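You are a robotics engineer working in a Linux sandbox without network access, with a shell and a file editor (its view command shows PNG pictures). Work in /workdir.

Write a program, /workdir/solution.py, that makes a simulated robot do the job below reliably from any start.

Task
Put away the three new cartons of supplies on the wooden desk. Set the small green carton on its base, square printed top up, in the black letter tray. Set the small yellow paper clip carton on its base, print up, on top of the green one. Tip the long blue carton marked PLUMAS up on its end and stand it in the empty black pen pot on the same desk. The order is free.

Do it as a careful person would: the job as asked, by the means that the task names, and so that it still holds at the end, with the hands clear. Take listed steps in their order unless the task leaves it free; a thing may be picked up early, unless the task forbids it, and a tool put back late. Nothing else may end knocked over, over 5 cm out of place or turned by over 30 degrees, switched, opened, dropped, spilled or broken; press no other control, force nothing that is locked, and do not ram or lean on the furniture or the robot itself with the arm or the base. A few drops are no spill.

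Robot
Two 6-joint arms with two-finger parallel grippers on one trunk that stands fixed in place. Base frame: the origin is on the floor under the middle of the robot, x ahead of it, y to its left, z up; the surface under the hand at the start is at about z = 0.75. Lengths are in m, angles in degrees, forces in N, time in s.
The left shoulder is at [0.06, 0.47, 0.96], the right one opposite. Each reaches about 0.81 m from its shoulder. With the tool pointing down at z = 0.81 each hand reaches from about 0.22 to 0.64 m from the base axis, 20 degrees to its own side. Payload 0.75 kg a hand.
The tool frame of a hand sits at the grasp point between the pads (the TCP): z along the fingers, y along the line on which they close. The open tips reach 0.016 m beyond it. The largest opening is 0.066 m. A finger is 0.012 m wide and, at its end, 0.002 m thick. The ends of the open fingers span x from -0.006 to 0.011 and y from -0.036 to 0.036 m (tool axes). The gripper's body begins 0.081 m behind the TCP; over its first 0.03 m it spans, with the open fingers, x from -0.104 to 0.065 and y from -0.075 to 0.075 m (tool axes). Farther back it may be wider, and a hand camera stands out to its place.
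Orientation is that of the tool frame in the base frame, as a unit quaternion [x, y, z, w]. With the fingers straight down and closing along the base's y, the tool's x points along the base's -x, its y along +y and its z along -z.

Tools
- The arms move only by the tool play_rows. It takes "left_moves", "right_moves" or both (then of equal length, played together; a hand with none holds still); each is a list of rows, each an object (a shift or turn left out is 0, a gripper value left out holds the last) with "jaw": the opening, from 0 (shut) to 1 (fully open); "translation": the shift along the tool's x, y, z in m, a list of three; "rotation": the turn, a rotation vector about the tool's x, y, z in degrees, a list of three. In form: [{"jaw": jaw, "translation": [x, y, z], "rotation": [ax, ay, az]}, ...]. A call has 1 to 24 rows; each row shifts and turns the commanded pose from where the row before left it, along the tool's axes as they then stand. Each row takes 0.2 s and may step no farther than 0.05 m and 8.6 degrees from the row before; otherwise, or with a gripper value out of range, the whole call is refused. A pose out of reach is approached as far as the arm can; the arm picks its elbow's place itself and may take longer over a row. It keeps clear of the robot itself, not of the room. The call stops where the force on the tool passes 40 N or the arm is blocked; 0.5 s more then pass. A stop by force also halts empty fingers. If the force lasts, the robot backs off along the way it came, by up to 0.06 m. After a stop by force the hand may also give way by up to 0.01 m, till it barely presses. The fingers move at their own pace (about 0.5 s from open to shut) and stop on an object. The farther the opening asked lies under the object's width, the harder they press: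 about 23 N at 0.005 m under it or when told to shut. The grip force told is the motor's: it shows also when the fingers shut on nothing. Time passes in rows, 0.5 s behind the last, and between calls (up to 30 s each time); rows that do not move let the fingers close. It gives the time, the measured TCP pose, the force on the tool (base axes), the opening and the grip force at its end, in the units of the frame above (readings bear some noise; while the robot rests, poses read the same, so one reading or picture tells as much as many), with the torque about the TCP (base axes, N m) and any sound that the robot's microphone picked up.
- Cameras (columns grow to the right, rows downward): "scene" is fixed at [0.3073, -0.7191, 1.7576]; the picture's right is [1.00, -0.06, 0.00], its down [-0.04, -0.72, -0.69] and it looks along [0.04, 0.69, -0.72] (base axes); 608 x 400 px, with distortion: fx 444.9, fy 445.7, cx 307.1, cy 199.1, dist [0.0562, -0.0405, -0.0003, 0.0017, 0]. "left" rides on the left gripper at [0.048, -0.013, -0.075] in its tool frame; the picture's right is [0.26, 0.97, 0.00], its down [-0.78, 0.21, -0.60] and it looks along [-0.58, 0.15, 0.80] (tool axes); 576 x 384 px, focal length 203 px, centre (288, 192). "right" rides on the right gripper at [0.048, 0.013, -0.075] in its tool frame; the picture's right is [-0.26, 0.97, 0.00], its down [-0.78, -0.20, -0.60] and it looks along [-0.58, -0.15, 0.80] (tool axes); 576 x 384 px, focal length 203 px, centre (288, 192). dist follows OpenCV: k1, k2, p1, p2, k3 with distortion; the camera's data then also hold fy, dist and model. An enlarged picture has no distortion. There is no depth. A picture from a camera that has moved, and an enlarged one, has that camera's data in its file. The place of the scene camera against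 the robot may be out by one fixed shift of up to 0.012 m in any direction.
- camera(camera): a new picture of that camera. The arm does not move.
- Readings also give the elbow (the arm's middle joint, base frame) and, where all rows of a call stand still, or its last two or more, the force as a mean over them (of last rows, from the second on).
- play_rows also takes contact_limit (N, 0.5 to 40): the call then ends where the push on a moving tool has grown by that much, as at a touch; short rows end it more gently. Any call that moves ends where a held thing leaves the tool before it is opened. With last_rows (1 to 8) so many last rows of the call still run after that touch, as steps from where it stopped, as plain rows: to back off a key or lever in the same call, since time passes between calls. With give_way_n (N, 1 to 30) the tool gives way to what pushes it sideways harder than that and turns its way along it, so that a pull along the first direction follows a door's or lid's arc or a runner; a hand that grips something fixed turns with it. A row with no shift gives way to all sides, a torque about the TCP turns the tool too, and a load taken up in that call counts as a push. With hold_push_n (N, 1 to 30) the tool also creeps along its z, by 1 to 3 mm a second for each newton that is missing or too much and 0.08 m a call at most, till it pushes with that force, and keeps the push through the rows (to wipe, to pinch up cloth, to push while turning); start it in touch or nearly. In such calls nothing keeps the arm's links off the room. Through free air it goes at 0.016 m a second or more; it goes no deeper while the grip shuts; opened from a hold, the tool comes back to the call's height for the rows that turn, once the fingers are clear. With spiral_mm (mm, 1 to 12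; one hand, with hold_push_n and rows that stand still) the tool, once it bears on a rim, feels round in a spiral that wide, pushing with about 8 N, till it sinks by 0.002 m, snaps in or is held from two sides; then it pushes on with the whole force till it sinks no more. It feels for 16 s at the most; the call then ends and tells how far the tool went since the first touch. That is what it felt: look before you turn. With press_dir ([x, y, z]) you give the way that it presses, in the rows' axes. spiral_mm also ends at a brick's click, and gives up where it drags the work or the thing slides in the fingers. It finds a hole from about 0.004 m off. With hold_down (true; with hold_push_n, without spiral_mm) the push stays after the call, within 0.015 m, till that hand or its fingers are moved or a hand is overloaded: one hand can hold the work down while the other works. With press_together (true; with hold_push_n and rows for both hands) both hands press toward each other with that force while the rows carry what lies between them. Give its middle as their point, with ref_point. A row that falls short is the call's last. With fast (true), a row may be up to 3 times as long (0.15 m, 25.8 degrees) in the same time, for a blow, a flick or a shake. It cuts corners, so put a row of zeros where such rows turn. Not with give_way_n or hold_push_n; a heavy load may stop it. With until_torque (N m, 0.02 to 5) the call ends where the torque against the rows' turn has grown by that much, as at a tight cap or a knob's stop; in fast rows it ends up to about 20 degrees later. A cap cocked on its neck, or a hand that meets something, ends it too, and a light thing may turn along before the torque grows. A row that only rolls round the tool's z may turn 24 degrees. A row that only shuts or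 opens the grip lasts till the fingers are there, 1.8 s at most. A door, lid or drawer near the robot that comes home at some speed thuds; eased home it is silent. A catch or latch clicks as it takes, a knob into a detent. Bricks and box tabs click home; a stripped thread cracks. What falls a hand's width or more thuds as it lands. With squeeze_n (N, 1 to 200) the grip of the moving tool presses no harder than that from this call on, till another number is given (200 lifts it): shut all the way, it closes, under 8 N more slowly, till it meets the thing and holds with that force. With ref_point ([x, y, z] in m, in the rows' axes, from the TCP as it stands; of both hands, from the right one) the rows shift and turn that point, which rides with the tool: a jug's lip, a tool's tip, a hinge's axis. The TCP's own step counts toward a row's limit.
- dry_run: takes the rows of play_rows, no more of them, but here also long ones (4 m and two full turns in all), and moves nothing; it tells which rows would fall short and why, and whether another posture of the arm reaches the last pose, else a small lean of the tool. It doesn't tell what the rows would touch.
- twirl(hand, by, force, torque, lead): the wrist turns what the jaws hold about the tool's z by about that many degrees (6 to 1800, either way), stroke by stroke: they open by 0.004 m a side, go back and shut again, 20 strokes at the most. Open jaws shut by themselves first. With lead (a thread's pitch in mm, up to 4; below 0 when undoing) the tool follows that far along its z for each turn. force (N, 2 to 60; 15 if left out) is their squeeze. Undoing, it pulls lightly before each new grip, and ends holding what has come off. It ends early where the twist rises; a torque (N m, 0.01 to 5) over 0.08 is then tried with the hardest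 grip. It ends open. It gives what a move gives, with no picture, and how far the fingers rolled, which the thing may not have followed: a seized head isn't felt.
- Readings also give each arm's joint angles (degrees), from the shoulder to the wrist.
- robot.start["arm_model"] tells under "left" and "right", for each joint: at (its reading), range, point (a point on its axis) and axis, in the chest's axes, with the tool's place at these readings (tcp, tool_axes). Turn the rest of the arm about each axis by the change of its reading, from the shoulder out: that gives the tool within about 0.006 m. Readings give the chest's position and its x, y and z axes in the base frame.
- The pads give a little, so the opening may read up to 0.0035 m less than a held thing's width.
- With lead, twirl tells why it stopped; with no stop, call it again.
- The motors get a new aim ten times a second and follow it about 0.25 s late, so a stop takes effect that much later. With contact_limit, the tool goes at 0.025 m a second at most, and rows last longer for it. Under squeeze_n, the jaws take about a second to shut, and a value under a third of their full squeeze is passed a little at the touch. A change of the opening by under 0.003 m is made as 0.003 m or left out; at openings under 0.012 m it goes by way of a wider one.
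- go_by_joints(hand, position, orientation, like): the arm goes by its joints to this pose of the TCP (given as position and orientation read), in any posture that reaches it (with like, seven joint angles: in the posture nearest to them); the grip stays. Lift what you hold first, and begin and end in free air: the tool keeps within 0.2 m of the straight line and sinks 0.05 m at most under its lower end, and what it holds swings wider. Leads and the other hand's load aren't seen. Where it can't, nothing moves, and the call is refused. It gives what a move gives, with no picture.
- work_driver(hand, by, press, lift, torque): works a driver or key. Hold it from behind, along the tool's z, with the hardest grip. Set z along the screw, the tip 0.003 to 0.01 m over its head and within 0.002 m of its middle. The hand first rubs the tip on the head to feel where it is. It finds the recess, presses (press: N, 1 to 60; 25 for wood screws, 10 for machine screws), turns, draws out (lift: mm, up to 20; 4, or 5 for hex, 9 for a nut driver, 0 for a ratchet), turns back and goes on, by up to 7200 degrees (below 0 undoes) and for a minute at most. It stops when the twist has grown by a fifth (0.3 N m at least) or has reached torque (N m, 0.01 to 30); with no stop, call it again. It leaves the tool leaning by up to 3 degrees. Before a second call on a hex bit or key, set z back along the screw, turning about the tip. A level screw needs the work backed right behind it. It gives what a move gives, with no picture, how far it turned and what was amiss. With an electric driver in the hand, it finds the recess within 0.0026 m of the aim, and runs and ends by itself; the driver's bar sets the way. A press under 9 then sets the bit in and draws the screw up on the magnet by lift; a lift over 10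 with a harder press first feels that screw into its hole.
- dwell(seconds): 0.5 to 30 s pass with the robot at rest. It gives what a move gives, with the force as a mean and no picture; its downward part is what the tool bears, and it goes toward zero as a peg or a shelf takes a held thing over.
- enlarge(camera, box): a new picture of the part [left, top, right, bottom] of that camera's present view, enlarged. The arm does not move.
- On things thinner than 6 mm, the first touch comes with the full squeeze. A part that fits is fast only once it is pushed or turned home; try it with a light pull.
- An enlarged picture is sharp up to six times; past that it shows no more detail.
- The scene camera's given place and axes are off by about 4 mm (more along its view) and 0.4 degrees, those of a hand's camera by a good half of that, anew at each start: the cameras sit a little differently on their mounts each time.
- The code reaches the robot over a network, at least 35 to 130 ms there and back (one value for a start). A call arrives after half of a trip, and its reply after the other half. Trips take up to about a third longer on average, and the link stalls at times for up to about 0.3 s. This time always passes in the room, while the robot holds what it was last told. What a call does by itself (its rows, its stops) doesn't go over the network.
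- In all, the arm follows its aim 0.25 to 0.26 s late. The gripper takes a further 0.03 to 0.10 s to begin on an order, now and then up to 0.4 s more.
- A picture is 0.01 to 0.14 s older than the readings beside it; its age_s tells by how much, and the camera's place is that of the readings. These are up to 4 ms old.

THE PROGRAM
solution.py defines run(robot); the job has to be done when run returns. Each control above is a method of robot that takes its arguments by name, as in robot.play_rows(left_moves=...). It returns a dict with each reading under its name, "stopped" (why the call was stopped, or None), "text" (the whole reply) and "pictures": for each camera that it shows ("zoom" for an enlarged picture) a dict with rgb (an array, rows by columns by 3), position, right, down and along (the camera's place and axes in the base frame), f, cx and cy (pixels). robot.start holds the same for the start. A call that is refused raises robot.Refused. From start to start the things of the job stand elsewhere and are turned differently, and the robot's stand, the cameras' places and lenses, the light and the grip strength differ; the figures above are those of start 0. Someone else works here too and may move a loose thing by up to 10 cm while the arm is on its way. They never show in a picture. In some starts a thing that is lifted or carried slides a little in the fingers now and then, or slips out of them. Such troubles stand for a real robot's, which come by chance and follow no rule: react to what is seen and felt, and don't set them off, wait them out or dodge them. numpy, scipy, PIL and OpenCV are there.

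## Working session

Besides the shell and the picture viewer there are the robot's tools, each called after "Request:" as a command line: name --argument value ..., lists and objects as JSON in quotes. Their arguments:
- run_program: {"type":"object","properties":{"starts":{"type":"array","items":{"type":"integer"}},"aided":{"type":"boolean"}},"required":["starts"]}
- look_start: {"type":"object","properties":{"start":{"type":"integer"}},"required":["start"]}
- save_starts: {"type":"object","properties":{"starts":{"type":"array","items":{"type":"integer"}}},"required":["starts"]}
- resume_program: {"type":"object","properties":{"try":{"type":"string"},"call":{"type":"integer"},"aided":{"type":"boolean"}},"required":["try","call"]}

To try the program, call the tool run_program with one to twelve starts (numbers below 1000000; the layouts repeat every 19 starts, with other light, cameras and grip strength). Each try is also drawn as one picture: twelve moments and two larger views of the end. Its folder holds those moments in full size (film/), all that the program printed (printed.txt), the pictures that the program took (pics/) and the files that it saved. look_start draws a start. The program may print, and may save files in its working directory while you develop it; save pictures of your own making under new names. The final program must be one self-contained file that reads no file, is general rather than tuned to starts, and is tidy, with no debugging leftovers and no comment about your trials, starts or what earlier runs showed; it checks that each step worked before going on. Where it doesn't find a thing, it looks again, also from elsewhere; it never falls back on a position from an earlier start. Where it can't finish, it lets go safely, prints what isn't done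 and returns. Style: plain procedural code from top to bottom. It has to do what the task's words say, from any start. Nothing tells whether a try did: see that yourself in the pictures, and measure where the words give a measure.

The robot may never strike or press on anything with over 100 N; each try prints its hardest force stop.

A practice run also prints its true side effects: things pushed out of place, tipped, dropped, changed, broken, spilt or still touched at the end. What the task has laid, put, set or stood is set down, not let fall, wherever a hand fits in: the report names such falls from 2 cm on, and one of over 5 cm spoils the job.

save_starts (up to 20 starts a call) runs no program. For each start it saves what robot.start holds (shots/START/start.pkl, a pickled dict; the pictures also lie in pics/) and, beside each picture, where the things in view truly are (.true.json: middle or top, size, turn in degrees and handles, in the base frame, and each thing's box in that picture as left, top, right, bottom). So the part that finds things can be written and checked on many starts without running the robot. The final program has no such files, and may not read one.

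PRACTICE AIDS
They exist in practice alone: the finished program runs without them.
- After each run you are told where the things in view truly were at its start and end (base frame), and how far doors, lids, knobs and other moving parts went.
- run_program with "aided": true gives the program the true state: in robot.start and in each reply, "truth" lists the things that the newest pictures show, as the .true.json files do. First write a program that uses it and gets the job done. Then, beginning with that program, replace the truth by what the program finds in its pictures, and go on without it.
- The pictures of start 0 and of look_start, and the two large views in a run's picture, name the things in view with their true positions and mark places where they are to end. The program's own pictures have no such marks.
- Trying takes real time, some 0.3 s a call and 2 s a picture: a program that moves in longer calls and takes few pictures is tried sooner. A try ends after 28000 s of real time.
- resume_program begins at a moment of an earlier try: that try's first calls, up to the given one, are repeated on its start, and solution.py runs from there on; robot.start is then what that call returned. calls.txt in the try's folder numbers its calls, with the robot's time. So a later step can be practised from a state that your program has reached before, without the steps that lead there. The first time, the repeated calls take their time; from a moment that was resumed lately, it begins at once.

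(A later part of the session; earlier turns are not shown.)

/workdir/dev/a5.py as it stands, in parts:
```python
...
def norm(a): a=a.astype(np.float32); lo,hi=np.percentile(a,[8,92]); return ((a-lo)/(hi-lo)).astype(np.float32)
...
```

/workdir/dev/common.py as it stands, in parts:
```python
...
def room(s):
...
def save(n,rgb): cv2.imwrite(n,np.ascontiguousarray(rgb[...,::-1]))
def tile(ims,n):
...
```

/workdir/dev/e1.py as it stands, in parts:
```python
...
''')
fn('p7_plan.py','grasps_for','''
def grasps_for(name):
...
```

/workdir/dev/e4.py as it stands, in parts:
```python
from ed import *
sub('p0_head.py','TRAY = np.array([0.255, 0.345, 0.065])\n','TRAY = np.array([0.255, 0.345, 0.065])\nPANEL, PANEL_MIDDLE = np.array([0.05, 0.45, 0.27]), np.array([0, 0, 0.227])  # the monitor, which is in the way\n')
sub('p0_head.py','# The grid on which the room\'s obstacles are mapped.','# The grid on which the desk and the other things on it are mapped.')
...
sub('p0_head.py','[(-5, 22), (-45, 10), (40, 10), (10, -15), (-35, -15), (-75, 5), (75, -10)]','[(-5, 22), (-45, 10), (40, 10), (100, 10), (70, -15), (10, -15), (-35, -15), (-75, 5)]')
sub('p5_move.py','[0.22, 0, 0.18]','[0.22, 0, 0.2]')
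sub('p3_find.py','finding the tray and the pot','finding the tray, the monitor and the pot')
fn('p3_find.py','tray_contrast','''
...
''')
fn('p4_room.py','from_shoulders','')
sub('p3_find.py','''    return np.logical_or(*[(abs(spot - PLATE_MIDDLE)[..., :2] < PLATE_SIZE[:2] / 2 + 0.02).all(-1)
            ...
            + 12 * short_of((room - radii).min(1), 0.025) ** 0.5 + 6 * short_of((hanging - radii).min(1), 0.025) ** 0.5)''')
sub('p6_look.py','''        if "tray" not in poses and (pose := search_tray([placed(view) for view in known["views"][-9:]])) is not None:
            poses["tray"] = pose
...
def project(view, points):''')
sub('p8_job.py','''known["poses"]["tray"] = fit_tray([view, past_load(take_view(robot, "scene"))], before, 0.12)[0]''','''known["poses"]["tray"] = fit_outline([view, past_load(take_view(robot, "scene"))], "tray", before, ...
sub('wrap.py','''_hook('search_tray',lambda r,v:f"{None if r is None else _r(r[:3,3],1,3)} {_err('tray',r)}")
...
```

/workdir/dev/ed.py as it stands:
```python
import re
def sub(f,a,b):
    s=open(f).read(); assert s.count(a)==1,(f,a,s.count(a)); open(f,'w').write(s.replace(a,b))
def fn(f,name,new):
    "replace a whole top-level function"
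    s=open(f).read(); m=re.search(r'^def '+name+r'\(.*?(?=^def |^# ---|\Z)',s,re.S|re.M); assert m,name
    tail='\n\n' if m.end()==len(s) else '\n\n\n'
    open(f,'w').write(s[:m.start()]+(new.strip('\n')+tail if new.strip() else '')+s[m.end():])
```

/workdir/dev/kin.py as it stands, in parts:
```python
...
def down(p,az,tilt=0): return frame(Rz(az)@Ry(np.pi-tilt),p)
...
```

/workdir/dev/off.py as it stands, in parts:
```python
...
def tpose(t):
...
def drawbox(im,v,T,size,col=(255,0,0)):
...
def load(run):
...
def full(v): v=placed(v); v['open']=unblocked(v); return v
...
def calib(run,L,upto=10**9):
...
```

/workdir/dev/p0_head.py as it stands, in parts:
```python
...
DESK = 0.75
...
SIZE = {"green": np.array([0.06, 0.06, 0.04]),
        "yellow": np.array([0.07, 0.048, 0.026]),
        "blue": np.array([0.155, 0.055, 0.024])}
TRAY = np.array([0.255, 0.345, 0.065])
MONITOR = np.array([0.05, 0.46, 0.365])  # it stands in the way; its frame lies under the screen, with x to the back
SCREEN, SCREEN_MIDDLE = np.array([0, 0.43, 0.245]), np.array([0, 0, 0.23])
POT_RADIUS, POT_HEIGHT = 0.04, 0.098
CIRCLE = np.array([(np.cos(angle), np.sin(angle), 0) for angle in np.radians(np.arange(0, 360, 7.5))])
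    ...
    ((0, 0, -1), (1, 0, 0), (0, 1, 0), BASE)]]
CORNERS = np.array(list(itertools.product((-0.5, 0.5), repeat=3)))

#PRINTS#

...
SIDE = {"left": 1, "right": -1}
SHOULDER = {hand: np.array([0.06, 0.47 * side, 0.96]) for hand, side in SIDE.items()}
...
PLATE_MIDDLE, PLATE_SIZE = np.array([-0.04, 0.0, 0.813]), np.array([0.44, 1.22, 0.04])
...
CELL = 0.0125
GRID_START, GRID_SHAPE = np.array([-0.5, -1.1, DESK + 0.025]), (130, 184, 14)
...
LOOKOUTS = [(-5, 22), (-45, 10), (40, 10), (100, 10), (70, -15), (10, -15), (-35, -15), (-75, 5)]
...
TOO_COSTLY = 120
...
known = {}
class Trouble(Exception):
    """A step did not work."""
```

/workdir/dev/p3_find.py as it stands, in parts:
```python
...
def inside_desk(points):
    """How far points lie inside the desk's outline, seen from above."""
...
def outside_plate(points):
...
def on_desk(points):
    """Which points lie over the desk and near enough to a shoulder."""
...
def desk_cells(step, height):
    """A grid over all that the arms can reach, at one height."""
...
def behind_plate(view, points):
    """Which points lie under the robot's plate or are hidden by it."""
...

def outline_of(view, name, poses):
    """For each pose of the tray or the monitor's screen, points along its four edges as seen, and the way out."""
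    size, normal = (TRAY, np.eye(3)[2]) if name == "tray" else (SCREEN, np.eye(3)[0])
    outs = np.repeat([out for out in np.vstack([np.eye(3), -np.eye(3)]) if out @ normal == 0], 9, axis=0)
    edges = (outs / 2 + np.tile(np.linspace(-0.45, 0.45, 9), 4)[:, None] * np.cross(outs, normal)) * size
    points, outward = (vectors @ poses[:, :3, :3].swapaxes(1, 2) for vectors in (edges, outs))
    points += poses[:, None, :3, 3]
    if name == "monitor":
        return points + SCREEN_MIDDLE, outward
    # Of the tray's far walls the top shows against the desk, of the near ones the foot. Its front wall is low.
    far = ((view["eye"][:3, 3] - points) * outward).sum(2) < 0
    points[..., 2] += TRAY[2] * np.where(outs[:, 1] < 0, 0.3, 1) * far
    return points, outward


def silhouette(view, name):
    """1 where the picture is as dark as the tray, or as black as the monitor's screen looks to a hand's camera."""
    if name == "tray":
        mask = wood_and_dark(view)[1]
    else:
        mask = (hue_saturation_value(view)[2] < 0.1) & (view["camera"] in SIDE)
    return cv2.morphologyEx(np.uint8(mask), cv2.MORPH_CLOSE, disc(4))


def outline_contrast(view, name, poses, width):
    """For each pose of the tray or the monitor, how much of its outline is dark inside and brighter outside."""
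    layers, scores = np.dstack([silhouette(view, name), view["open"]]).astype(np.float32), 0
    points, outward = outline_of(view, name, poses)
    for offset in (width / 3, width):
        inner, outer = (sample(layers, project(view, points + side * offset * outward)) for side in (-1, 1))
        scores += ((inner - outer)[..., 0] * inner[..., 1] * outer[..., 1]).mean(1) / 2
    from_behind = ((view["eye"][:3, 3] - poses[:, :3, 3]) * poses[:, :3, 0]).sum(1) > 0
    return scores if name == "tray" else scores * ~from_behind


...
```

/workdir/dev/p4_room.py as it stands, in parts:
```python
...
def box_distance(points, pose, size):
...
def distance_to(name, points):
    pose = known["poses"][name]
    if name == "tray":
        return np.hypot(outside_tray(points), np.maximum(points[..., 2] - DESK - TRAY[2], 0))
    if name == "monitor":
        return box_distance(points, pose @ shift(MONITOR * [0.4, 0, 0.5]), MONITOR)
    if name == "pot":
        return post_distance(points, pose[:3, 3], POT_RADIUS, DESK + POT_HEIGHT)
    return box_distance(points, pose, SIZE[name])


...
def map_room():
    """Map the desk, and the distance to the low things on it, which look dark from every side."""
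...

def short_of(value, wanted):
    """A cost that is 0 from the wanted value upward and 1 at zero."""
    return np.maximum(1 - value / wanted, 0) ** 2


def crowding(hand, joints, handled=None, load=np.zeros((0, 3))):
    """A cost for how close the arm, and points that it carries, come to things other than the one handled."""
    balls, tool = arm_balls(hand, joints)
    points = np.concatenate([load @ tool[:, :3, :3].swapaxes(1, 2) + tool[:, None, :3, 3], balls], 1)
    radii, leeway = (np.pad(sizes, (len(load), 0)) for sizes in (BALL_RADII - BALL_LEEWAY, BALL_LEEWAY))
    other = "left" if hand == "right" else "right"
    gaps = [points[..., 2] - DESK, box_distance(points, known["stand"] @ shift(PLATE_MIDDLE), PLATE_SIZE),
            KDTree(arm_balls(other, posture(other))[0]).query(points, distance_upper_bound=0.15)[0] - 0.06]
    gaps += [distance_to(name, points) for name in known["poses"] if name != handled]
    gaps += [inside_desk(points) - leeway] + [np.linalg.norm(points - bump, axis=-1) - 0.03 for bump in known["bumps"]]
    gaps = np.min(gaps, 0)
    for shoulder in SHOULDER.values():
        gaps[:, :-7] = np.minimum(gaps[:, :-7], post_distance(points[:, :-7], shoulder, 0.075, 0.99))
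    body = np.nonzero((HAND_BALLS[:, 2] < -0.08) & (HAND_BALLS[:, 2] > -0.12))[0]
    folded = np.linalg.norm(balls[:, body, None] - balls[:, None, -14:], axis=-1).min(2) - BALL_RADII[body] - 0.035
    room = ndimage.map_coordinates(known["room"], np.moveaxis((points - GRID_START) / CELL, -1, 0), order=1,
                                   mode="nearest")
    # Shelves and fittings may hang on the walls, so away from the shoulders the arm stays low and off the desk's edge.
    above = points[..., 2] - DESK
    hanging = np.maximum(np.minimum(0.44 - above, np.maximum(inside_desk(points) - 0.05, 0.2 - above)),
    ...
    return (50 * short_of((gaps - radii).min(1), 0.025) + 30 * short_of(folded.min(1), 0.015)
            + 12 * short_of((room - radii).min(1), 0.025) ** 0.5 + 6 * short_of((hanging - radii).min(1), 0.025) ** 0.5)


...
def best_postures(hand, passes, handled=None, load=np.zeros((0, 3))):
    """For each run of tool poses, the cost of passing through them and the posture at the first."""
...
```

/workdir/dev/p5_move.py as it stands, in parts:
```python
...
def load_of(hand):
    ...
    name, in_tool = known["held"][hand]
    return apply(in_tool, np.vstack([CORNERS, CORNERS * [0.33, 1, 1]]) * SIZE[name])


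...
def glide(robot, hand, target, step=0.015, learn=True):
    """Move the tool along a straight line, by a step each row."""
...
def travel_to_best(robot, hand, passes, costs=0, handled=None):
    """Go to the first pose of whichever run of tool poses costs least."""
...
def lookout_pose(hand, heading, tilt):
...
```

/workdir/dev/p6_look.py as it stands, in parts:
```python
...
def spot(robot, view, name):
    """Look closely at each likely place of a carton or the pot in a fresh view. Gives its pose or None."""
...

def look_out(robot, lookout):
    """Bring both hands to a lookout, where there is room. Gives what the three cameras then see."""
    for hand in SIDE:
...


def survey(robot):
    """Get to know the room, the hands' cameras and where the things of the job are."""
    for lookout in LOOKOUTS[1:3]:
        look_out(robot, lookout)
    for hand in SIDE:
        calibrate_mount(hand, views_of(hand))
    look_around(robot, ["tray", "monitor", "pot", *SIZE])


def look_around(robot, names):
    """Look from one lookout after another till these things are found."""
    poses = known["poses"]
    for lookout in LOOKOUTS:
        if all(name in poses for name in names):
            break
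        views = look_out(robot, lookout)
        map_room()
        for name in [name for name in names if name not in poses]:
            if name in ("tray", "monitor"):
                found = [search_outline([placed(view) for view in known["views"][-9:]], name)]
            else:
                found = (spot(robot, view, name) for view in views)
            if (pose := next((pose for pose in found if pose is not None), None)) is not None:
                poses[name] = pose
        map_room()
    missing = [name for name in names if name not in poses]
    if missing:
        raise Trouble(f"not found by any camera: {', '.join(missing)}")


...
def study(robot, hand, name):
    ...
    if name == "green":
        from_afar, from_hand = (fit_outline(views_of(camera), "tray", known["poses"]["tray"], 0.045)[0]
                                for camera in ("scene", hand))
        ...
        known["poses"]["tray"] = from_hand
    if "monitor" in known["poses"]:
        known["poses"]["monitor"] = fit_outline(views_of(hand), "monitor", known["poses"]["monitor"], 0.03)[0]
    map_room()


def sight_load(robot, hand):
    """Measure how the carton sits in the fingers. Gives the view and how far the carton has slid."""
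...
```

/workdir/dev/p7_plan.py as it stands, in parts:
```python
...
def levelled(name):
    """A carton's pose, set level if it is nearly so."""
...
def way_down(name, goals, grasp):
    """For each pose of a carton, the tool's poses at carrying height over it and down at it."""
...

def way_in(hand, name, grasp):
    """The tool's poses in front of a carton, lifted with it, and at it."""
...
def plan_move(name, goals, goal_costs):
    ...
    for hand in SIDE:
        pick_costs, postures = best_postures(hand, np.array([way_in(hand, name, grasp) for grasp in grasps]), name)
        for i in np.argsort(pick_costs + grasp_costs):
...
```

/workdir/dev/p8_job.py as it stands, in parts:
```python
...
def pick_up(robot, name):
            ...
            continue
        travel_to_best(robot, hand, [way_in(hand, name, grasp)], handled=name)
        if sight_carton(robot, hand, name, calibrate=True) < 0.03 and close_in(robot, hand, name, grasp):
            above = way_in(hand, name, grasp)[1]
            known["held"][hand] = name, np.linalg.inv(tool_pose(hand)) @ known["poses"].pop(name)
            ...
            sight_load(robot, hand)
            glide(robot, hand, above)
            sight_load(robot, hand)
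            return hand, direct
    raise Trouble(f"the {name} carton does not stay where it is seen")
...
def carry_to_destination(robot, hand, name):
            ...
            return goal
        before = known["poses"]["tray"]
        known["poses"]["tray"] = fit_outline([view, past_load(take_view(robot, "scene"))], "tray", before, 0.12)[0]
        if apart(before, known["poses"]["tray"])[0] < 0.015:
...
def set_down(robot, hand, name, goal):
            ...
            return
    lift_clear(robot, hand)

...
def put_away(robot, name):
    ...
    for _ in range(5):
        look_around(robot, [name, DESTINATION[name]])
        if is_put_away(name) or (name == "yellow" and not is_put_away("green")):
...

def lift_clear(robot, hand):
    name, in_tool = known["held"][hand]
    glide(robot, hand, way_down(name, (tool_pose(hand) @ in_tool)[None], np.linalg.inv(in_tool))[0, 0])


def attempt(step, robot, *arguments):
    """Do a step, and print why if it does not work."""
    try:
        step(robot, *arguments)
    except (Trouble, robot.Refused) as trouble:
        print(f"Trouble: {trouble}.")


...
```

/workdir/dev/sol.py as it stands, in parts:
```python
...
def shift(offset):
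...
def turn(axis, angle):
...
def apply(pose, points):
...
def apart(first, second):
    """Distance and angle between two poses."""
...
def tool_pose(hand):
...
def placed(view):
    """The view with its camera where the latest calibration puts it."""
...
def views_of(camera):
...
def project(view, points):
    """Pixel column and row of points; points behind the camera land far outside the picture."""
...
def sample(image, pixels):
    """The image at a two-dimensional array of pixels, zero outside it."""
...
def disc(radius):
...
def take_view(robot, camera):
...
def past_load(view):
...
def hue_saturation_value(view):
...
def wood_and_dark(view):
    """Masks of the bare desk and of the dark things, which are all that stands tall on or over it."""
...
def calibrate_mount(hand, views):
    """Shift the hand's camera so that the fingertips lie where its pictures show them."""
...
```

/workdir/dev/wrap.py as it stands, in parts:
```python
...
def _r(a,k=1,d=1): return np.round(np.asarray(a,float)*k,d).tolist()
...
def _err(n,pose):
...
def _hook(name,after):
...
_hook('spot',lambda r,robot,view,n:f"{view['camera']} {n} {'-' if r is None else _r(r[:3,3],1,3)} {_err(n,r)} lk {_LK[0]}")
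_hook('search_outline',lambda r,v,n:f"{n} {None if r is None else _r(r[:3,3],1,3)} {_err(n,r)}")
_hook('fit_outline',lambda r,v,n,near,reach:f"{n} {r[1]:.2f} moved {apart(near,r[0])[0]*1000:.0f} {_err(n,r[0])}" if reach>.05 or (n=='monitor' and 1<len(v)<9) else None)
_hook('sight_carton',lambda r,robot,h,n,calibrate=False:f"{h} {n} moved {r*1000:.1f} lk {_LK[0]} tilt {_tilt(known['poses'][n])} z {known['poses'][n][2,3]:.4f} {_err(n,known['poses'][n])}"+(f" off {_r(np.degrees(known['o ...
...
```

```bash
cd /workdir/dev && mkdir -p bak2 && cp p[0-9]_*.py bak2/ && python3 - <<'E'
from ed import *
sub('p0_head.py','''MONITOR = np.array([0.05, 0.46, 0.365])  # it stands in the way; its frame lies under the screen, with x to the back
SCREEN, SCREEN_MIDDLE = np.array([0, 0.43, 0.245]), np.array([0, 0, 0.23])''','PANEL, PANEL_MIDDLE = np.array([0.03, 0.45, 0.27]), np.array([0, 0, 0.227])  # the monitor, which is in the way')
for n in ('outline_of','silhouette','outline_contrast','fit_outline'): fn('p3_find.py',n,'')
fn('p3_find.py','search_outline','''
def edge_points(size, normal):
    """Points along the four edges of a rectangle, and for each the way out and the way along."""
    outs = np.repeat([out for out in np.vstack([np.eye(3), -np.eye(3)]) if out @ normal == 0], 9, axis=0)
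    alongs = np.cross(outs, normal)
    return (outs / 2 + np.tile(np.linspace(-0.45, 0.45, 9), 4)[:, None] * alongs) * size, outs, alongs


def darkness(view):
    """Layers of a picture: dark with small gaps closed, how dark, open to view, and the angle to anything dark."""
    dark, black = (cv2.morphologyEx(np.uint8(mask), cv2.MORPH_OPEN, disc(radius))
                   for mask, radius in ((wood_and_dark(view)[1], 1), (hue_saturation_value(view)[2] < 0.1, 3)))
    away = cv2.distanceTransform((1 - dark) * view["open"], cv2.DIST_L2, 3) / view["f"]
    return np.dstack([cv2.morphologyEx(dark, cv2.MORPH_CLOSE, disc(4)), dark + black, view["open"], away])


def tray_contrast(view, poses, width):
    """For each pose of the tray, how much of its outline is dark inside and bright outside, over a width."""
    edges, outs, _ = edge_points(TRAY, [0, 0, 1])
    points, outward = (vectors @ poses[:, :3, :3].swapaxes(1, 2) for vectors in (edges, outs))
    points += poses[:, None, :3, 3]
    # Of its far walls the top shows against the desk, of the near ones the foot. Its front wall is low.
    far = ((view["eye"][:3, 3] - points) * outward).sum(2) < 0
    points[..., 2] += TRAY[2] * np.where(outs[:, 1] < 0, 0.3, 1) * far
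    layers, scores = darkness(view), 0
    for offset in (width / 3, width):
        inner, outer = (sample(layers, project(view, points + side * offset * outward)) for side in (-1, 1))
        scores += ((inner - outer)[..., 0] * inner[..., 2] * outer[..., 2]).mean(1) / 2
    return scores


def monitor_contrast(view, poses, width):
    """The same for the monitor, which may be seen edge on. Bright parts within its outline count against it."""
    points, outward, along = (vectors @ poses[:, :3, :3].swapaxes(1, 2) for vectors in edge_points(PANEL, [1, 0, 0]))
    points, normal, width = points + poses[:, None, :3, 3] + PANEL_MIDDLE, poses[:, None, :3, 0], max(width, 0.025)
    sight = points - view["eye"][:3, 3]
    across = np.cross(along, sight)
    across *= np.sign((across * outward).sum(2, keepdims=True)) / np.linalg.norm(across, axis=2, keepdims=True)
    edges = points + normal * np.sign((across * normal).sum(2, keepdims=True)) * PANEL[0] / 2
    layers, scores = darkness(view), 0
    for offset in (width / 3, width):
        inner, outer = (sample(layers, project(view, at)) for at in (points - offset * outward, edges + offset * across))
        bright = np.minimum(inner[..., 3] * np.linalg.norm(sight, axis=2) / width, 1)
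        scores += ((inner - outer)[..., 1] * inner[..., 2] * outer[..., 2] - 2 * bright).mean(1) / 2
    return scores


def fit_outline(views, contrast, near, reach):
    """The pose with the best contrast within a reach of another, and that contrast."""
    pose = near
    for span, step, turns in ((reach, 0.015, np.arange(-24, 25, 6)), (0.016, 0.004, np.arange(-4.5, 5, 1.5))):
        steps = np.arange(-round(span / step), round(span / step) + 1) * step
        x, y, angle = (grid.ravel() for grid in np.meshgrid(steps, steps, np.radians(turns)))
        poses = shift(np.column_stack([x, y, 0 * x])) @ pose @ turn(2, angle)
        scores = sum(contrast(view, poses, 3 * step) for view in views)
        change = np.linalg.norm((poses - near)[:, :3] * [0.15, 0, 0, 1], axis=(1, 2))
        best = np.argmax(scores - 0.4 * change)
        pose = poses[best]
    return pose, scores[best]


def search_outline(views, contrast, middles, degrees):
    """The pose with the best contrast at any of some places and turns, and that contrast."""
    if not len(middles):
        return np.eye(4), 0
    poses = shift(middles) @ turn(2, np.radians(degrees))[:, None]
    scores = [sum(contrast(view, part.reshape(-1, 4, 4), 0.06) for view in views) for part in np.split(poses, 3)]
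    return fit_outline(views, contrast, poses.reshape(-1, 4, 4)[np.argmax(scores)], 0.045)


def find_tray():
    """Look for the tray in the latest views."""
    views, cells = [placed(view) for view in known["views"][-9:]], desk_cells(0.025, DESK)
    votes = 0
    for view in views:
        seen = sample(darkness(view), project(view, cells))
        votes += (3 * seen[..., 0] - 2) * seen[..., 2] * ~behind_plate(view, cells)
    likely = ndimage.binary_erosion(votes > 0, disc(2)) & on_desk(cells)
    pose, score = search_outline(views, tray_contrast, cells[likely], np.arange(0, 360, 15))
    if score > 0.9 and max(fit_outline([view], tray_contrast, pose, 0.03)[1] for view in views) > 0.42:
        known["poses"]["tray"] = pose


def find_monitor():
    """Look for the monitor beside the left arm in that hand's views. Gives how clearly it shows."""
    views, cells = views_of("left"), desk_cells(0.025, DESK)
    seen = np.array([sample(darkness(view), project(view, cells + PANEL_MIDDLE)) for view in views])
    likely = ndimage.binary_dilation((seen[..., 1] * seen[..., 2]).any(0), disc(2)) & (seen[..., 3].max(0) < 0.15)
    likely &= (cells[..., 1] > SHOULDER["left"][1]) & (outside_plate(cells) > 0) & (inside_desk(cells) > -0.25)
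    pose, score = search_outline(views, monitor_contrast, cells[likely], np.arange(0, 180, 10))
    if score > 0.2:
        known["poses"]["monitor"] = pose
    return score
''')
sub('p4_room.py','box_distance(points, pose @ shift(MONITOR * [0.4, 0, 0.5]), MONITOR)','box_distance(points, pose, PANEL + 2 * PANEL_MIDDLE) - 0.008')
sub('p4_room.py','''    room = ndimage.map_coordinates(known["room"], np.moveaxis((points - GRID_START) / CELL, -1, 0), order=1,
                                   mode="nearest")
''','')
sub('p4_room.py','''            + 12 * short_of((room - radii).min(1), 0.025) ** 0.5 + 6 * short_of((hanging - radii).min(1), 0.025) ** 0.5)''','''            + 12 * short_of((from_clutter(points) - radii).min(1), 0.025) ** 0.5
            + 6 * short_of((hanging - radii).min(1), 0.025) ** 0.5)''')
sub('p4_room.py','def short_of(','''def from_clutter(points):
    cells = np.moveaxis((points - GRID_START) / CELL, -1, 0)
    return ndimage.map_coordinates(known["room"], cells, order=1, mode="nearest")


def short_of(''')
fn('p6_look.py','look_out','''
def look_out(robot, lookout, hands=tuple(SIDE)):
    """Bring the hands to a lookout, where there is room. Gives what their cameras and the scene camera then see."""
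    for hand in hands:
        if best_postures(hand, lookout_pose(hand, *lookout)[None, None])[0] < TOO_COSTLY / 3:
            travel_to_best(robot, hand, [[lookout_pose(hand, *lookout)]])
    views = [take_view(robot, camera) for camera in ("scene", *hands)]
    known["views"] += views
    return views
''')
fn('p6_look.py','survey','''
def survey(robot):
    """Get to know the room, the hands' cameras and where the things of the job are."""
    for lookout in LOOKOUTS[1:3]:
        look_out(robot, lookout)
    for hand in SIDE:
        calibrate_mount(hand, views_of(hand))
    map_room()
    if find_monitor() < 0.8:
        for lookout in LOOKOUTS[3:5]:
            look_out(robot, lookout, ["left"])
        map_room()
        find_monitor()
    look_around(robot, ["tray", "pot", *SIZE])
    find_monitor()
''')
fn('p6_look.py','look_around','''
def look_around(robot, names):
    """Look from one lookout after another till these things are found."""
    poses = known["poses"]
    for lookout in LOOKOUTS:
        if all(name in poses for name in names):
            break
        views = look_out(robot, lookout)
        map_room()
        if "tray" not in poses:
            find_tray()
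        for name, view in itertools.product(names, views):
            if name not in poses and name != "tray" and (pose := spot(robot, view, name)) is not None:
                poses[name] = pose
        map_room()
    missing = [name for name in names if name not in poses]
    if missing:
        raise Trouble(f"not found by any camera: {', '.join(missing)}")
''')
sub('p6_look.py','''fit_outline(views_of(camera), "tray", known''','''fit_outline(views_of(camera), tray_contrast, known''')
sub('p6_look.py','''    if "monitor" in known["poses"]:
        known["poses"]["monitor"] = fit_outline(views_of(hand), "monitor", known["poses"]["monitor"], 0.03)[0]
''','''    if hand == "left":
        find_monitor()
''')
sub('p8_job.py','''        before = known["poses"]["tray"]
        known["poses"]["tray"] = fit_outline([view, past_load(take_view(robot, "scene"))], "tray", before, 0.12)[0]''','''        before, views = known["poses"]["tray"], [view, past_load(take_view(robot, "scene"))]
        known["poses"]["tray"] = fit_outline(views, tray_contrast, before, 0.12)[0]''')
sub('p7_plan.py','def way_in(','''def drawn_clear(name, pose):
    """The carton's pose, shifted along the freest way out from under the robot's plate if that overhangs it."""
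    points = apply(pose, OUTLINE * SIZE[name])
    if outside_plate(points).min() > 0.018 or points[:, 2].min() > PLATE_MIDDLE[2]:
        return pose
    offsets = (np.arange(0.01, 0.16, 0.01)[:, None, None] * CIRCLE[::2]).reshape(-1, 3)
    swept = points + np.linspace(0.2, 1, 5)[:, None, None, None] * offsets[:, None]
    gaps = np.min([from_clutter(swept)] + [distance_to(other, swept) for other in known["poses"] if other != name], 0)
    costs = (np.linalg.norm(offsets, axis=1) + short_of(outside_plate(swept[-1]).min(1), 0.025)
             + 0.3 * short_of(gaps.min(2), 0.03).mean(0))
    return shift(offsets[np.argmin(costs)] + [0, 0, 0.003]) @ pose


def way_in(''')
fn('p7_plan.py','way_in','''
def ways_in(hand, name, grasps):
    """For each grasp, the tool's poses in front of a carton, at it, ready to lift it and lifted with it."""
    pose = levelled(name)
    above, ready = way_down(name, drawn_clear(name, pose)[None], np.eye(4))[0]
    above = shift((SHOULDER[hand] - pose[:3, 3]) * [0.035, 0.035, 0]) @ above
    return np.stack([pose @ grasps @ shift([0, 0, -0.085]), pose @ grasps, ready @ grasps, above @ grasps], -3)
''')
sub('p7_plan.py','np.array([way_in(hand, name, grasp) for grasp in grasps])','ways_in(hand, name, grasps)')
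sub('p0_head.py','repeat=3)))\n','repeat=3)))\nOUTLINE = np.vstack([CORNERS, CORNERS * [0.33, 1, 1]])\n')
sub('p5_move.py','np.vstack([CORNERS, CORNERS * [0.33, 1, 1]])','OUTLINE')
sub('p8_job.py','[way_in(hand, name, grasp)]','[ways_in(hand, name, grasp)]')
sub('p8_job.py','above = way_in(hand, name, grasp)[1]','_, at, ready, above = ways_in(hand, name, grasp)')
sub('p8_job.py','''            glide(robot, hand, above)
            sight_load(robot, hand)
''','''            if apart(at, ready)[0] > 0.005:
                glide(robot, hand, ready, step=0.008)
            glide(robot, hand, above)
            if sight_load(robot, hand)[1] > 0.015:
                lift_clear(robot, hand)
''')
fn('p8_job.py','lift_clear','''
def lift_clear(robot, hand):
    """Lift the carton in the hand to carrying height, and farther if it has slid down."""
    for _ in range(2):
        name, in_tool = known["held"][hand]
        above, ready = way_down(name, drawn_clear(name, tool_pose(hand) @ in_tool)[None], np.linalg.inv(in_tool))[0]
        if apart(tool_pose(hand), ready)[0] > 0.005:
            glide(robot, hand, ready, step=0.008)
        glide(robot, hand, above)
        if sight_load(robot, hand)[1] < 0.015:
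            return
''')
sub('wrap.py',"""_hook('search_outline',lambda r,v,n:f"{n} {None if r is None else _r(r[:3,3],1,3)} {_err(n,r)}")
_hook('fit_outline',lambda r,v,n,near,reach:f"{n} {r[1]:.2f} moved {apart(near,r[0])[0]*1000:.0f} {_err(n,r[0])}" if reach>.05 or (n=='monitor' and 1<len(v)<9) else None)""",
"""_hook('search_outline',lambda r,v,c,*a:f"{c.__name__[:-9]} {r[1]:.2f} {_r(r[0][:2,3],1,2)} {_err(c.__name__[:-9],r[0])}")
_hook('fit_outline',lambda r,v,n,near,reach:f"{r[1]:.2f} moved {apart(near,r[0])[0]*1000:.0f} {_err('tray',r[0])}" if reach>.05 else None)""")
E
python3 build.py wrap.py; cat > t17.py <<'E'
from off import *
import sys
so=S.search_outline; sc=[0]
def f(*a):
    r=so(*a); sc[0]=round(float(r[1]),2); return r
S.search_outline=f
for d in sorted(glob.glob(f'../runs/{sys.argv[1]}/trace.txt')):
    run=d.split('/')[2]; L=load(run); V=calib(run,L); known['sightings']={h:[] for h in SIDE}
    for h in SIDE: known['offsets'][h]=np.zeros(6)
    W=[full(v) for i,n,v in V if n=='camera'][:9]; T=V[-1][2]['truth']; o=run[9:]
    e=lambda p,t:'-' if p is None else str(p[:2,3].round(2)) if t is None else f"{((p[:2,3]-t['centre'][:2])*1000).round()} {(np.degrees(np.arctan2(p[1,0],p[0,0]))-t['yaw']+45)%90-45:.0f}"
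    known['views']+=W[:6]; map_room(); find_monitor(); o+=f" mon0 {e(known['poses'].get('monitor'),T.get('print computer'))} {sc[0]}"
    known['views']+=W[6:]; map_room()
    for n,tn,F in (('tray','letter tray',find_tray),('monitor','print computer',find_monitor)):
        t0=time.time(); F(); o+=f" | {n} {e(known['poses'].get(n),T.get(tn))} {sc[0]} {time.time()-t0:.1f}s"
    print(o)
E
python3 t17.py '01*'
```

```text
19 mon0 [ -2. -17.] -2 1.34 | tray [ -6. -14.] -0 2.98 0.8s | monitor [ -5. -18.] -2 2.28 0.9s
20 mon0 [-23.  -7.] 0 1.09 | tray [ -2. -10.] -0 2.75 0.9s | monitor [-11.   5.] 0 1.84 1.0s
22 mon0 [-6. -7.] -4 1.19 | tray [30. 18.] 1 2.06 0.7s | monitor [0. 5.] -3 2.06 0.9s
24 mon0 [-12.  16.] -6 1.13 | tray [  9. -16.] 0 1.75 0.8s | monitor [-17. -14.] -4 1.75 0.7s
25 mon0 [0.51 0.97] 1.42 | tray [ -8. -33.] -0 2.32 0.7s | monitor [0.52 0.98] 1.8 0.7s
26 mon0 [0.44 1.01] 1.18 | tray [  5. -14.] -1 2.79 0.7s | monitor [0.46 1.05] 1.39 0.6s
27 mon0 - -0.0 | tray [24. 42.] 4 1.57 0.7s | monitor - -0.0 0.4s
28 mon0 [0.45 0.97] 1.46 | tray [ 3. 12.] -0 2.27 0.6s | monitor [0.46 0.99] 1.69 0.6s
29 mon0 [-36.  13.] 0 1.41 | tray [ -8. -27.] -0 2.56 0.8s | monitor [-32.  21.] 2 2.44 0.8s
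30 mon0 [-17.   7.] 0 1.26 | tray [  9. -27.] -0 2.24 0.8s | monitor [-13.   7.] 0 1.79 0.8s
22 mon0 [-2. -4.] -4 1.28 | tray [34. 18.] 1 2.08 0.7s | monitor [-1.  5.] -2 2.18 0.9s
23 mon0 [0.51 0.93] 0.86 | tray [  9. -16.] -0 2.18 0.7s | monitor [0.52 0.92] 1.14 0.7s
27 mon0 - 0.12 | tray [17. 35.] 0 2.02 0.6s | monitor - 0.12 0.2s
30 mon0 [-17.  15.] -2 1.32 | tray [  9. -24.] -0 2.4 0.7s | monitor [-13.  10.] 2 1.88 0.7s
31 mon0 - 0.17 | tray [-4. 11.] 1 2.2 0.6s | monitor - -0.09 0.2s
36 mon0 [ 445. -436.] -14 0.27 | tray - 1.28 0.5s | monitor [ 445. -436.] -14 0.1 0.2s
```

```bash
cd /workdir/dev && grep -h 'search_outline tray' ../runs/011_start36/trace.txt; python3 - <<'E'
from ed import *
sub('p3_find.py','''def find_monitor():
    """Look for the monitor beside the left arm in that hand's views. Gives how clearly it shows."""''','''def find_monitor(least=0.2):
    """Look for the monitor beside the left arm in that hand's views."""''')
sub('p3_find.py','''    if score > 0.2:
        known["poses"]["monitor"] = pose
    return score
''','''    if score > least:
        known["poses"]["monitor"] = pose
''')
sub('p6_look.py','''    if find_monitor() < 0.8:
''','''    find_monitor(least=0.8)
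    if "monitor" not in known["poses"]:
''')
E
python3 build.py wrap.py; python3 - <<'E'
from off import *
ims=[]
run='011_start36'
L=load(run); V=calib(run,L); known['sightings']={h:[] for h in SIDE}
for h in SIDE: known['offsets'][h]=np.zeros(6)
vs=[full(v) for i,n,v in V if n=='camera'][:9]; T=V[-1][2]['truth']; P=tpose(T['letter tray'])
for v in [vs[0],vs[1],vs[2],vs[6]]:
    p,s=fit_outline([v],tray_contrast,P,.03); print(v['camera'],round(s,2),((p-P)[:2,3]*1000).round())
    im=v['rgb'].copy(); im[(darkness(v)[...,0]*v['open'])>0,2]=150
    drawbox(im,v,P@shift([0,0,TRAY[2]/2]),TRAY,(0,255,0)); drawbox(im,v,p@shift([0,0,TRAY[2]/2]),TRAY); ims.append(cv2.resize(im,(480,320)))
C.save('../m.png',C.tile(ims,4))
E
```

```text
[19 30s] search_outline tray [0.78, 0.356, 0.75] err [9.0, 8.0, -32.0] yaw 1.0 (1.1s)
scene 0.47 [16. 15.]
left 0.29 [-30. -31.]
right 0.26 [ 34. -38.]
scene 0.46 [ 8. 27.]
```

View /workdir/m.png

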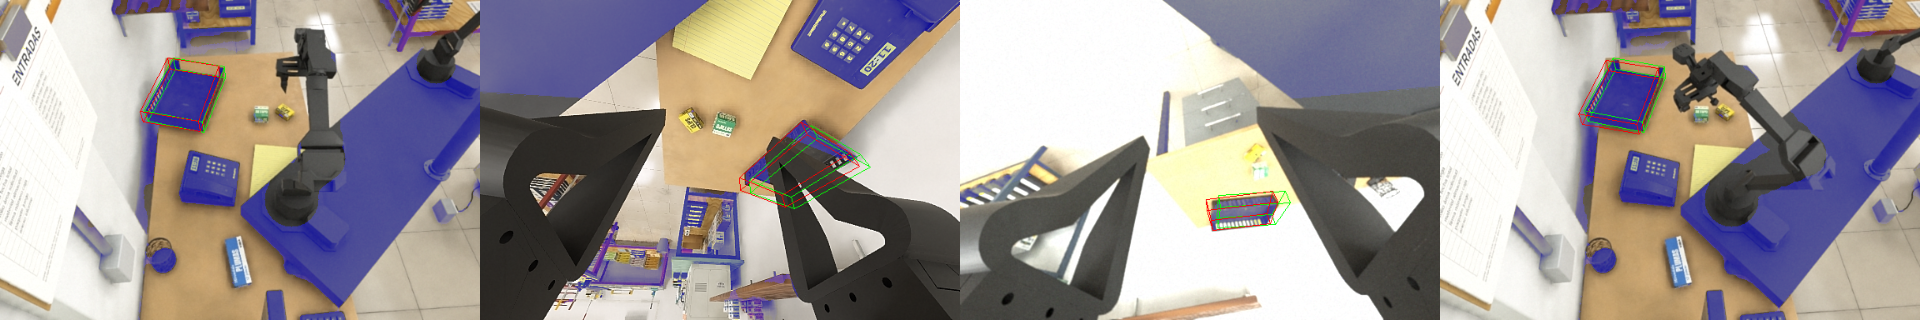

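```bash
cd /workdir/dev && python3 - <<'E'
from ed import *
fn('p3_find.py','darkness','''
def darkness(view):
    """Layers of a picture: dark with small gaps closed, how dark, open to view, and the angle to anything dark."""
    dark, black = np.uint8(wood_and_dark(view)[1]), np.uint8(hue_saturation_value(view)[2] < 0.1)
    closed = cv2.morphologyEx(dark, cv2.MORPH_CLOSE, disc(4))
    dark, black = cv2.morphologyEx(dark, cv2.MORPH_OPEN, disc(1)), cv2.morphologyEx(black, cv2.MORPH_OPEN, disc(3))
    away = cv2.distanceTransform((1 - dark) * view["open"], cv2.DIST_L2, 3) / view["f"]
    return np.dstack([closed, dark + black, view["open"], away])
''')
E
python3 build.py wrap.py; python3 t17.py '011*' | cut -d'|' -f2
```

```text
 tray [34. 18.] 1 2.11 0.6s 
 tray [  9. -16.] -0 2.09 0.7s 
 tray [17. 35.] 0 2.05 0.6s 
 tray [  9. -24.] -0 2.4 0.7s 
 tray [-4. 11.] 1 2.09 0.5s 
 tray [9. 8.] 1 1.43 0.5s 
```

Request:
run_program --starts '[31,32,33,34,35,37,39,40]' --aided true

```text
start 31: the program ran to its end; ended at 234 s after 143 calls; force stops 0; side effects: none; picture: runs/012_start31/film.png
truly, at the start (base frame, m): eyelet box middle [0.299, 0.117, 0.77], turned 129.0 degrees; letter tray middle [0.728, 0.275, 0.782], turned 68.0 degrees; paper clip box middle [0.489, 0.023, 0.763], turned 92.0 degrees; pen box middle [0.073, 0.639, 0.762], turned -71.0 degrees; pen pot middle [0.108, 0.793, 0.799], turned -58.0 degrees; handset middle [0.301, 0.588, 0.816], turned -49.0 degrees; desk phone zero key middle [0.338, 0.49, 0.788], slid to -0.0 (shut 0.0, open 0.002); notepad middle [0.182, 0.343, 0.754], turned 41.0 degrees; desk phone nine key middle [0.366, 0.487, 0.794], slid to -0.0 (shut 0.0, open 0.002); desk phone middle [0.347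, 0.544, 0.793], turned -49.0 degrees; computer mouse middle [-0.099, 0.54, 0.769], turned -47.0 degrees
truly, at the end (base frame, m): eyelet box middle [0.663, 0.295, 0.774], turned -38.0 degrees; letter tray middle [0.728, 0.275, 0.783], turned 68.0 degrees; paper clip box middle [0.667, 0.294, 0.807], turned 143.0 degrees; pen box middle [0.107, 0.793, 0.831], turned 143.0 degrees; pen pot middle [0.108, 0.793, 0.799], turned -58.0 degrees; handset middle [0.301, 0.588, 0.816], turned -49.0 degrees; desk phone nine key middle [0.366, 0.487, 0.794], slid to -0.0 (shut 0.0, open 0.002); desk phone zero key middle [0.338, 0.49, 0.788], slid to -0.0 (shut 0.0, open 0.002); desk phone middle [0.347, 0.544, 0.793], turned -49.0 degrees; notepad middle [0.182, 0.343, 0.754], turned 41.0 degrees
truly, parts that move: desk phone zero key slides from 0 (shut) to 2 (open) mm: -0 at the start, -0 to -0 on the way, -0 at the end; desk phone nine key slides from 0 (shut) to 2 (open) mm: -0 at the start, -0 to -0 on the way, -0 at the end; top desk pedestal drawer slides from 0 (shut) to 405 (open) mm: 0 at the start, 0 to 0 on the way, 0 at the end; middle desk pedestal drawer slides from 0 (shut) to 405 (open) mm: 0 at the start, 0 to 0 on the way, 0 at the end

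start 32: the program ran to its end; ended at 223 s after 133 calls; force stops 0; side effects: none; picture: runs/012_start32/film.png
truly, at the start (base frame, m): eyelet box middle [0.339, -0.178, 0.77], turned 141.0 degrees; letter tray middle [0.678, -0.319, 0.782], turned -4.0 degrees; paper clip box middle [0.443, -0.314, 0.763], turned -81.0 degrees; pen box middle [0.565, 0.349, 0.762], turned 87.0 degrees; pen pot middle [0.769, 0.249, 0.799], turned -125.0 degrees; notepad middle [0.46, 0.06, 0.754], turned -11.0 degrees; desk phone zero key middle [0.672, 0.03, 0.788], slid to -0.0 (shut 0.0, open 0.002); desk phone nine key middle [0.688, 0.007, 0.794], slid to -0.0 (shut 0.0, open 0.002); handset middle [0.726, 0.12, 0.816], turned -101.0 degrees; computer mouse middle [0.445, 0.41, 0.769], turned -99.0 degrees
truly, at the end (base frame, m): eyelet box middle [0.666, -0.315, 0.774], turned 176.0 degrees; letter tray middle [0.678, -0.319, 0.783], turned -4.0 degrees; paper clip box middle [0.666, -0.317, 0.807], turned -4.0 degrees; pen box middle [0.77, 0.248, 0.831], turned 85.0 degrees; pen pot middle [0.769, 0.249, 0.799], turned -125.0 degrees; computer mouse middle [0.445, 0.41, 0.769], turned -99.0 degrees
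truly, parts that move: desk phone zero key slides from 0 (shut) to 2 (open) mm: -0 at the start, -0 to -0 on the way, -0 at the end; desk phone nine key slides from 0 (shut) to 2 (open) mm: -0 at the start, -0 to -0 on the way, -0 at the end; print computer print key slides from 0 (shut) to 3 (open) mm: -0 at the start, -0 to -0 on the way, -0 at the end

start 33: the program ran to its end; ended at 315 s after 179 calls; force stops 0; side effects: none; picture: runs/012_start33/film.png
truly, at the start (base frame, m): eyelet box middle [0.467, -0.359, 0.77], turned 85.0 degrees; letter tray middle [0.731, -0.414, 0.782], turned 89.0 degrees; paper clip box middle [0.328, -0.332, 0.763], turned -34.0 degrees; pen box middle [0.603, 0.371, 0.762], turned 110.0 degrees; pen pot middle [0.742, 0.254, 0.799], turned -164.0 degrees; notepad middle [0.401, 0.022, 0.754], turned -7.0 degrees
truly, at the end (base frame, m): eyelet box middle [0.661, -0.41, 0.774], turned 163.0 degrees; letter tray middle [0.731, -0.414, 0.783], turned 89.0 degrees; paper clip box middle [0.66, -0.412, 0.807], turned 164.0 degrees; pen box middle [0.743, 0.254, 0.831], turned 39.0 degrees; pen pot middle [0.742, 0.254, 0.799], turned -164.0 degrees; computer mouse middle [0.36, 0.37, 0.769], turned -95.0 degrees
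truly, parts that move: desk phone nine key slides from 0 (shut) to 2 (open) mm: -0 at the start, -0 to -0 on the way, -0 at the end; desk phone zero key slides from 0 (shut) to 2 (open) mm: -0 at the start, -0 to -0 on the way, -0 at the end; print computer print key slides from 0 (shut) to 3 (open) mm: -0 at the start, -0 to -0 on the way, -0 at the end
Trouble: the left arm was stopped: stopped in row 7 (left hand): the held thing left the tool; the commanded pose is now the measured one.
Trouble: the left arm was stopped: stopped in row 10 (left hand): the held thing left the tool; the commanded pose is now the measured one.

start 34: the program ran to its end; ended at 234 s after 138 calls; force stops 0; side effects: none; picture: runs/012_start34/film.png
truly, at the start (base frame, m): eyelet box middle [0.265, -0.219, 0.77], turned 114.0 degrees; letter tray middle [0.635, -0.462, 0.782], turned 136.0 degrees; paper clip box middle [0.349, -0.486, 0.763], turned 101.0 degrees; pen box middle [0.573, 0.385, 0.762], turned 13.0 degrees; pen pot middle [0.73, 0.363, 0.799], turned 105.0 degrees; notepad middle [0.358, 0.038, 0.754], turned -13.0 degrees; desk phone zero key middle [0.569, 0.002, 0.788], slid to -0.0 (shut 0.0, open 0.002); desk phone nine key middle [0.583, -0.022, 0.794], slid to -0.0 (shut 0.0, open 0.002); handset middle [0.625, 0.09, 0.816], turned -102.0 degrees; desk phone middle [0.617, 0.026, 0.793], turned -103.0 degrees
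truly, at the end (base frame, m): eyelet box middle [0.655, -0.459, 0.774], turned -74.0 degrees; letter tray middle [0.635, -0.462, 0.783], turned 136.0 degrees; paper clip box middle [0.657, -0.462, 0.807], turned -164.0 degrees; pen box middle [0.731, 0.361, 0.831], turned -50.0 degrees; pen pot middle [0.73, 0.363, 0.799], turned 105.0 degrees; computer mouse middle [0.354, 0.389, 0.769], turned -101.0 degrees; print computer middle [0.48, 0.754, 0.931], turned -93.0 degrees
truly, parts that move: desk phone zero key slides from 0 (shut) to 2 (open) mm: -0 at the start, -0 to -0 on the way, -0 at the end; desk phone nine key slides from 0 (shut) to 2 (open) mm: -0 at the start, -0 to -0 on the way, -0 at the end; print computer print key slides from 0 (shut) to 3 (open) mm: -0 at the start, -0 to -0 on the way, -0 at the end

start 35: the program ran to its end; ended at 217 s after 132 calls; force stops 0; side effects: none; picture: runs/012_start35/film.png
truly, at the start (base frame, m): eyelet box middle [0.272, -0.145, 0.77], turned -133.0 degrees; letter tray middle [0.64, -0.331, 0.782], turned 101.0 degrees; paper clip box middle [0.374, -0.381, 0.763], turned -30.0 degrees; pen box middle [0.504, 0.423, 0.762], turned -54.0 degrees; pen pot middle [0.762, 0.291, 0.799], turned 133.0 degrees; notepad middle [0.334, 0.094, 0.754], turned -15.0 degrees; desk phone zero key middle [0.543, 0.05, 0.788], slid to -0.0 (shut 0.0, open 0.002); desk phone nine key middle [0.557, 0.025, 0.794], slid to -0.0 (shut 0.0, open 0.002); handset middle [0.602, 0.136, 0.816], turned -104.0 degrees; desk phone middle [0.593, 0.073, 0.793], turned -105.0 degrees; computer mouse middle [0.343, 0.445, 0.769], turned -103.0 degrees
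truly, at the end (base frame, m): eyelet box middle [0.691, -0.322, 0.774], turned -3.0 degrees; letter tray middle [0.64, -0.331, 0.783], turned 101.0 degrees; paper clip box middle [0.691, -0.326, 0.807], turned -3.0 degrees; pen box middle [0.766, 0.293, 0.831], turned 127.0 degrees; pen pot middle [0.762, 0.291, 0.799], turned 133.0 degrees; computer mouse middle [0.343, 0.445, 0.769], turned -103.0 degrees
truly, parts that move: desk phone zero key slides from 0 (shut) to 2 (open) mm: -0 at the start, -0 to -0 on the way, -0 at the end; desk phone nine key slides from 0 (shut) to 2 (open) mm: -0 at the start, -0 to -0 on the way, -0 at the end; print computer print key slides from 0 (shut) to 3 (open) mm: -0 at the start, -0 to -0 on the way, -0 at the end

start 37: the program ran to its end; ended at 229 s after 142 calls; force stops 0; side effects: none; picture: runs/012_start37/film.png
truly, at the start (base frame, m): eyelet box middle [0.287, -0.168, 0.77], turned -47.0 degrees; letter tray middle [0.707, -0.253, 0.782], turned -6.0 degrees; paper clip box middle [0.267, -0.337, 0.763], turned 30.0 degrees; pen box middle [0.524, 0.475, 0.762], turned -120.0 degrees; pen pot middle [0.806, 0.457, 0.799], turned -122.0 degrees; notepad middle [0.374, 0.152, 0.754], turned -10.0 degrees; desk phone zero key middle [0.586, 0.125, 0.788], slid to -0.0 (shut 0.0, open 0.002); desk phone nine key middle [0.601, 0.102, 0.794], slid to -0.0 (shut 0.0, open 0.002); handset middle [0.638, 0.216, 0.816], turned -100.0 degrees; desk phone middle [0.634, 0.152, 0.793], turned -100.0 degrees
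truly, at the end (base frame, m): eyelet box middle [0.662, -0.285, 0.774], turned 84.0 degrees; letter tray middle [0.707, -0.253, 0.783], turned -6.0 degrees; paper clip box middle [0.664, -0.283, 0.807], turned 174.0 degrees; pen box middle [0.809, 0.456, 0.831], turned 93.0 degrees; pen pot middle [0.806, 0.457, 0.799], turned -122.0 degrees; computer mouse middle [0.353, 0.502, 0.769], turned -98.0 degrees
truly, parts that move: desk phone zero key slides from 0 (shut) to 2 (open) mm: -0 at the start, -0 to -0 on the way, -0 at the end; desk phone nine key slides from 0 (shut) to 2 (open) mm: -0 at the start, -0 to -0 on the way, -0 at the end; print computer print key slides from 0 (shut) to 3 (open) mm: -0 at the start, -0 to -0 on the way, -0 at the end

start 39: the program ran to its end; ended at 288 s after 171 calls; force stops 1, the hardest at 40 N; side effects: none; picture: runs/012_start39/film.png
truly, at the start (base frame, m): eyelet box middle [0.302, -0.283, 0.77], turned -70.0 degrees; letter tray middle [0.698, -0.33, 0.782], turned 89.0 degrees; paper clip box middle [0.251, -0.515, 0.763], turned 148.0 degrees; pen box middle [0.591, 0.169, 0.762], turned 73.0 degrees; pen pot middle [0.752, 0.212, 0.799], turned -179.0 degrees; notepad middle [0.365, -0.052, 0.754], turned -13.0 degrees; desk phone zero key middle [0.576, -0.089, 0.788], slid to -0.0 (shut 0.0, open 0.002); handset middle [0.633, -0.001, 0.816], turned -103.0 degrees; desk phone nine key middle [0.59, -0.113, 0.794], slid to -0.0 (shut 0.0, open 0.002); computer mouse middle [0.363, 0.299, 0.769], turned -101.0 degrees; desk phone middle [0.625, -0.065, 0.793], turned -103.0 degrees
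truly, at the end (base frame, m): eyelet box middle [0.632, -0.376, 0.774], turned 88.0 degrees; letter tray middle [0.698, -0.33, 0.783], turned 89.0 degrees; paper clip box middle [0.634, -0.376, 0.807], turned 73.0 degrees; pen box middle [0.756, 0.215, 0.831], turned 174.0 degrees; pen pot middle [0.752, 0.212, 0.799], turned -179.0 degrees; computer mouse middle [0.363, 0.299, 0.769], turned -101.0 degrees
truly, parts that move: desk phone zero key slides from 0 (shut) to 2 (open) mm: -0 at the start, -0 to -0 on the way, -0 at the end; desk phone nine key slides from 0 (shut) to 2 (open) mm: -0 at the start, -0 to -0 on the way, -0 at the end; print computer print key slides from 0 (shut) to 3 (open) mm: -0 at the start, -0 to -0 on the way, -0 at the end
Trouble: the right arm was stopped: stopped in row 4 (right hand): the force on the tool passed its limit at 40 N (the readings are from after the stop); the commanded pose is now the measured one.

start 40: the program ran to its end; ended at 216 s after 132 calls; force stops 0; side effects: none; picture: runs/012_start40/film.png
truly, at the start (base frame, m): eyelet box middle [0.383, -0.117, 0.77], turned 15.0 degrees; letter tray middle [0.695, -0.296, 0.782], turned 45.0 degrees; paper clip box middle [0.323, -0.283, 0.763], turned -47.0 degrees; pen box middle [0.421, 0.407, 0.762], turned 175.0 degrees; pen pot middle [0.741, 0.468, 0.799], turned 62.0 degrees; notepad middle [0.398, 0.172, 0.754], turned -9.0 degrees; desk phone zero key middle [0.611, 0.148, 0.788], slid to -0.0 (shut 0.0, open 0.002); desk phone nine key middle [0.627, 0.126, 0.794], slid to -0.0 (shut 0.0, open 0.002); handset middle [0.661, 0.24, 0.816], turned -99.0 degrees; desk phone middle [0.658, 0.176, 0.793], turned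 -99.0 degrees
truly, at the end (base frame, m): eyelet box middle [0.66, -0.285, 0.774], turned -47.0 degrees; letter tray middle [0.695, -0.296, 0.783], turned 45.0 degrees; paper clip box middle [0.662, -0.286, 0.807], turned -137.0 degrees; pen box middle [0.745, 0.468, 0.831], turned 113.0 degrees; pen pot middle [0.741, 0.468, 0.799], turned 62.0 degrees; computer mouse middle [0.372, 0.522, 0.769], turned -97.0 degrees
truly, parts that move: desk phone zero key slides from 0 (shut) to 2 (open) mm: -0 at the start, -0 to -0 on the way, -0 at the end; desk phone nine key slides from 0 (shut) to 2 (open) mm: -0 at the start, -0 to -0 on the way, -0 at the end; print computer print key slides from 0 (shut) to 3 (open) mm: -0 at the start, -0 to -0 on the way, -0 at the end
```

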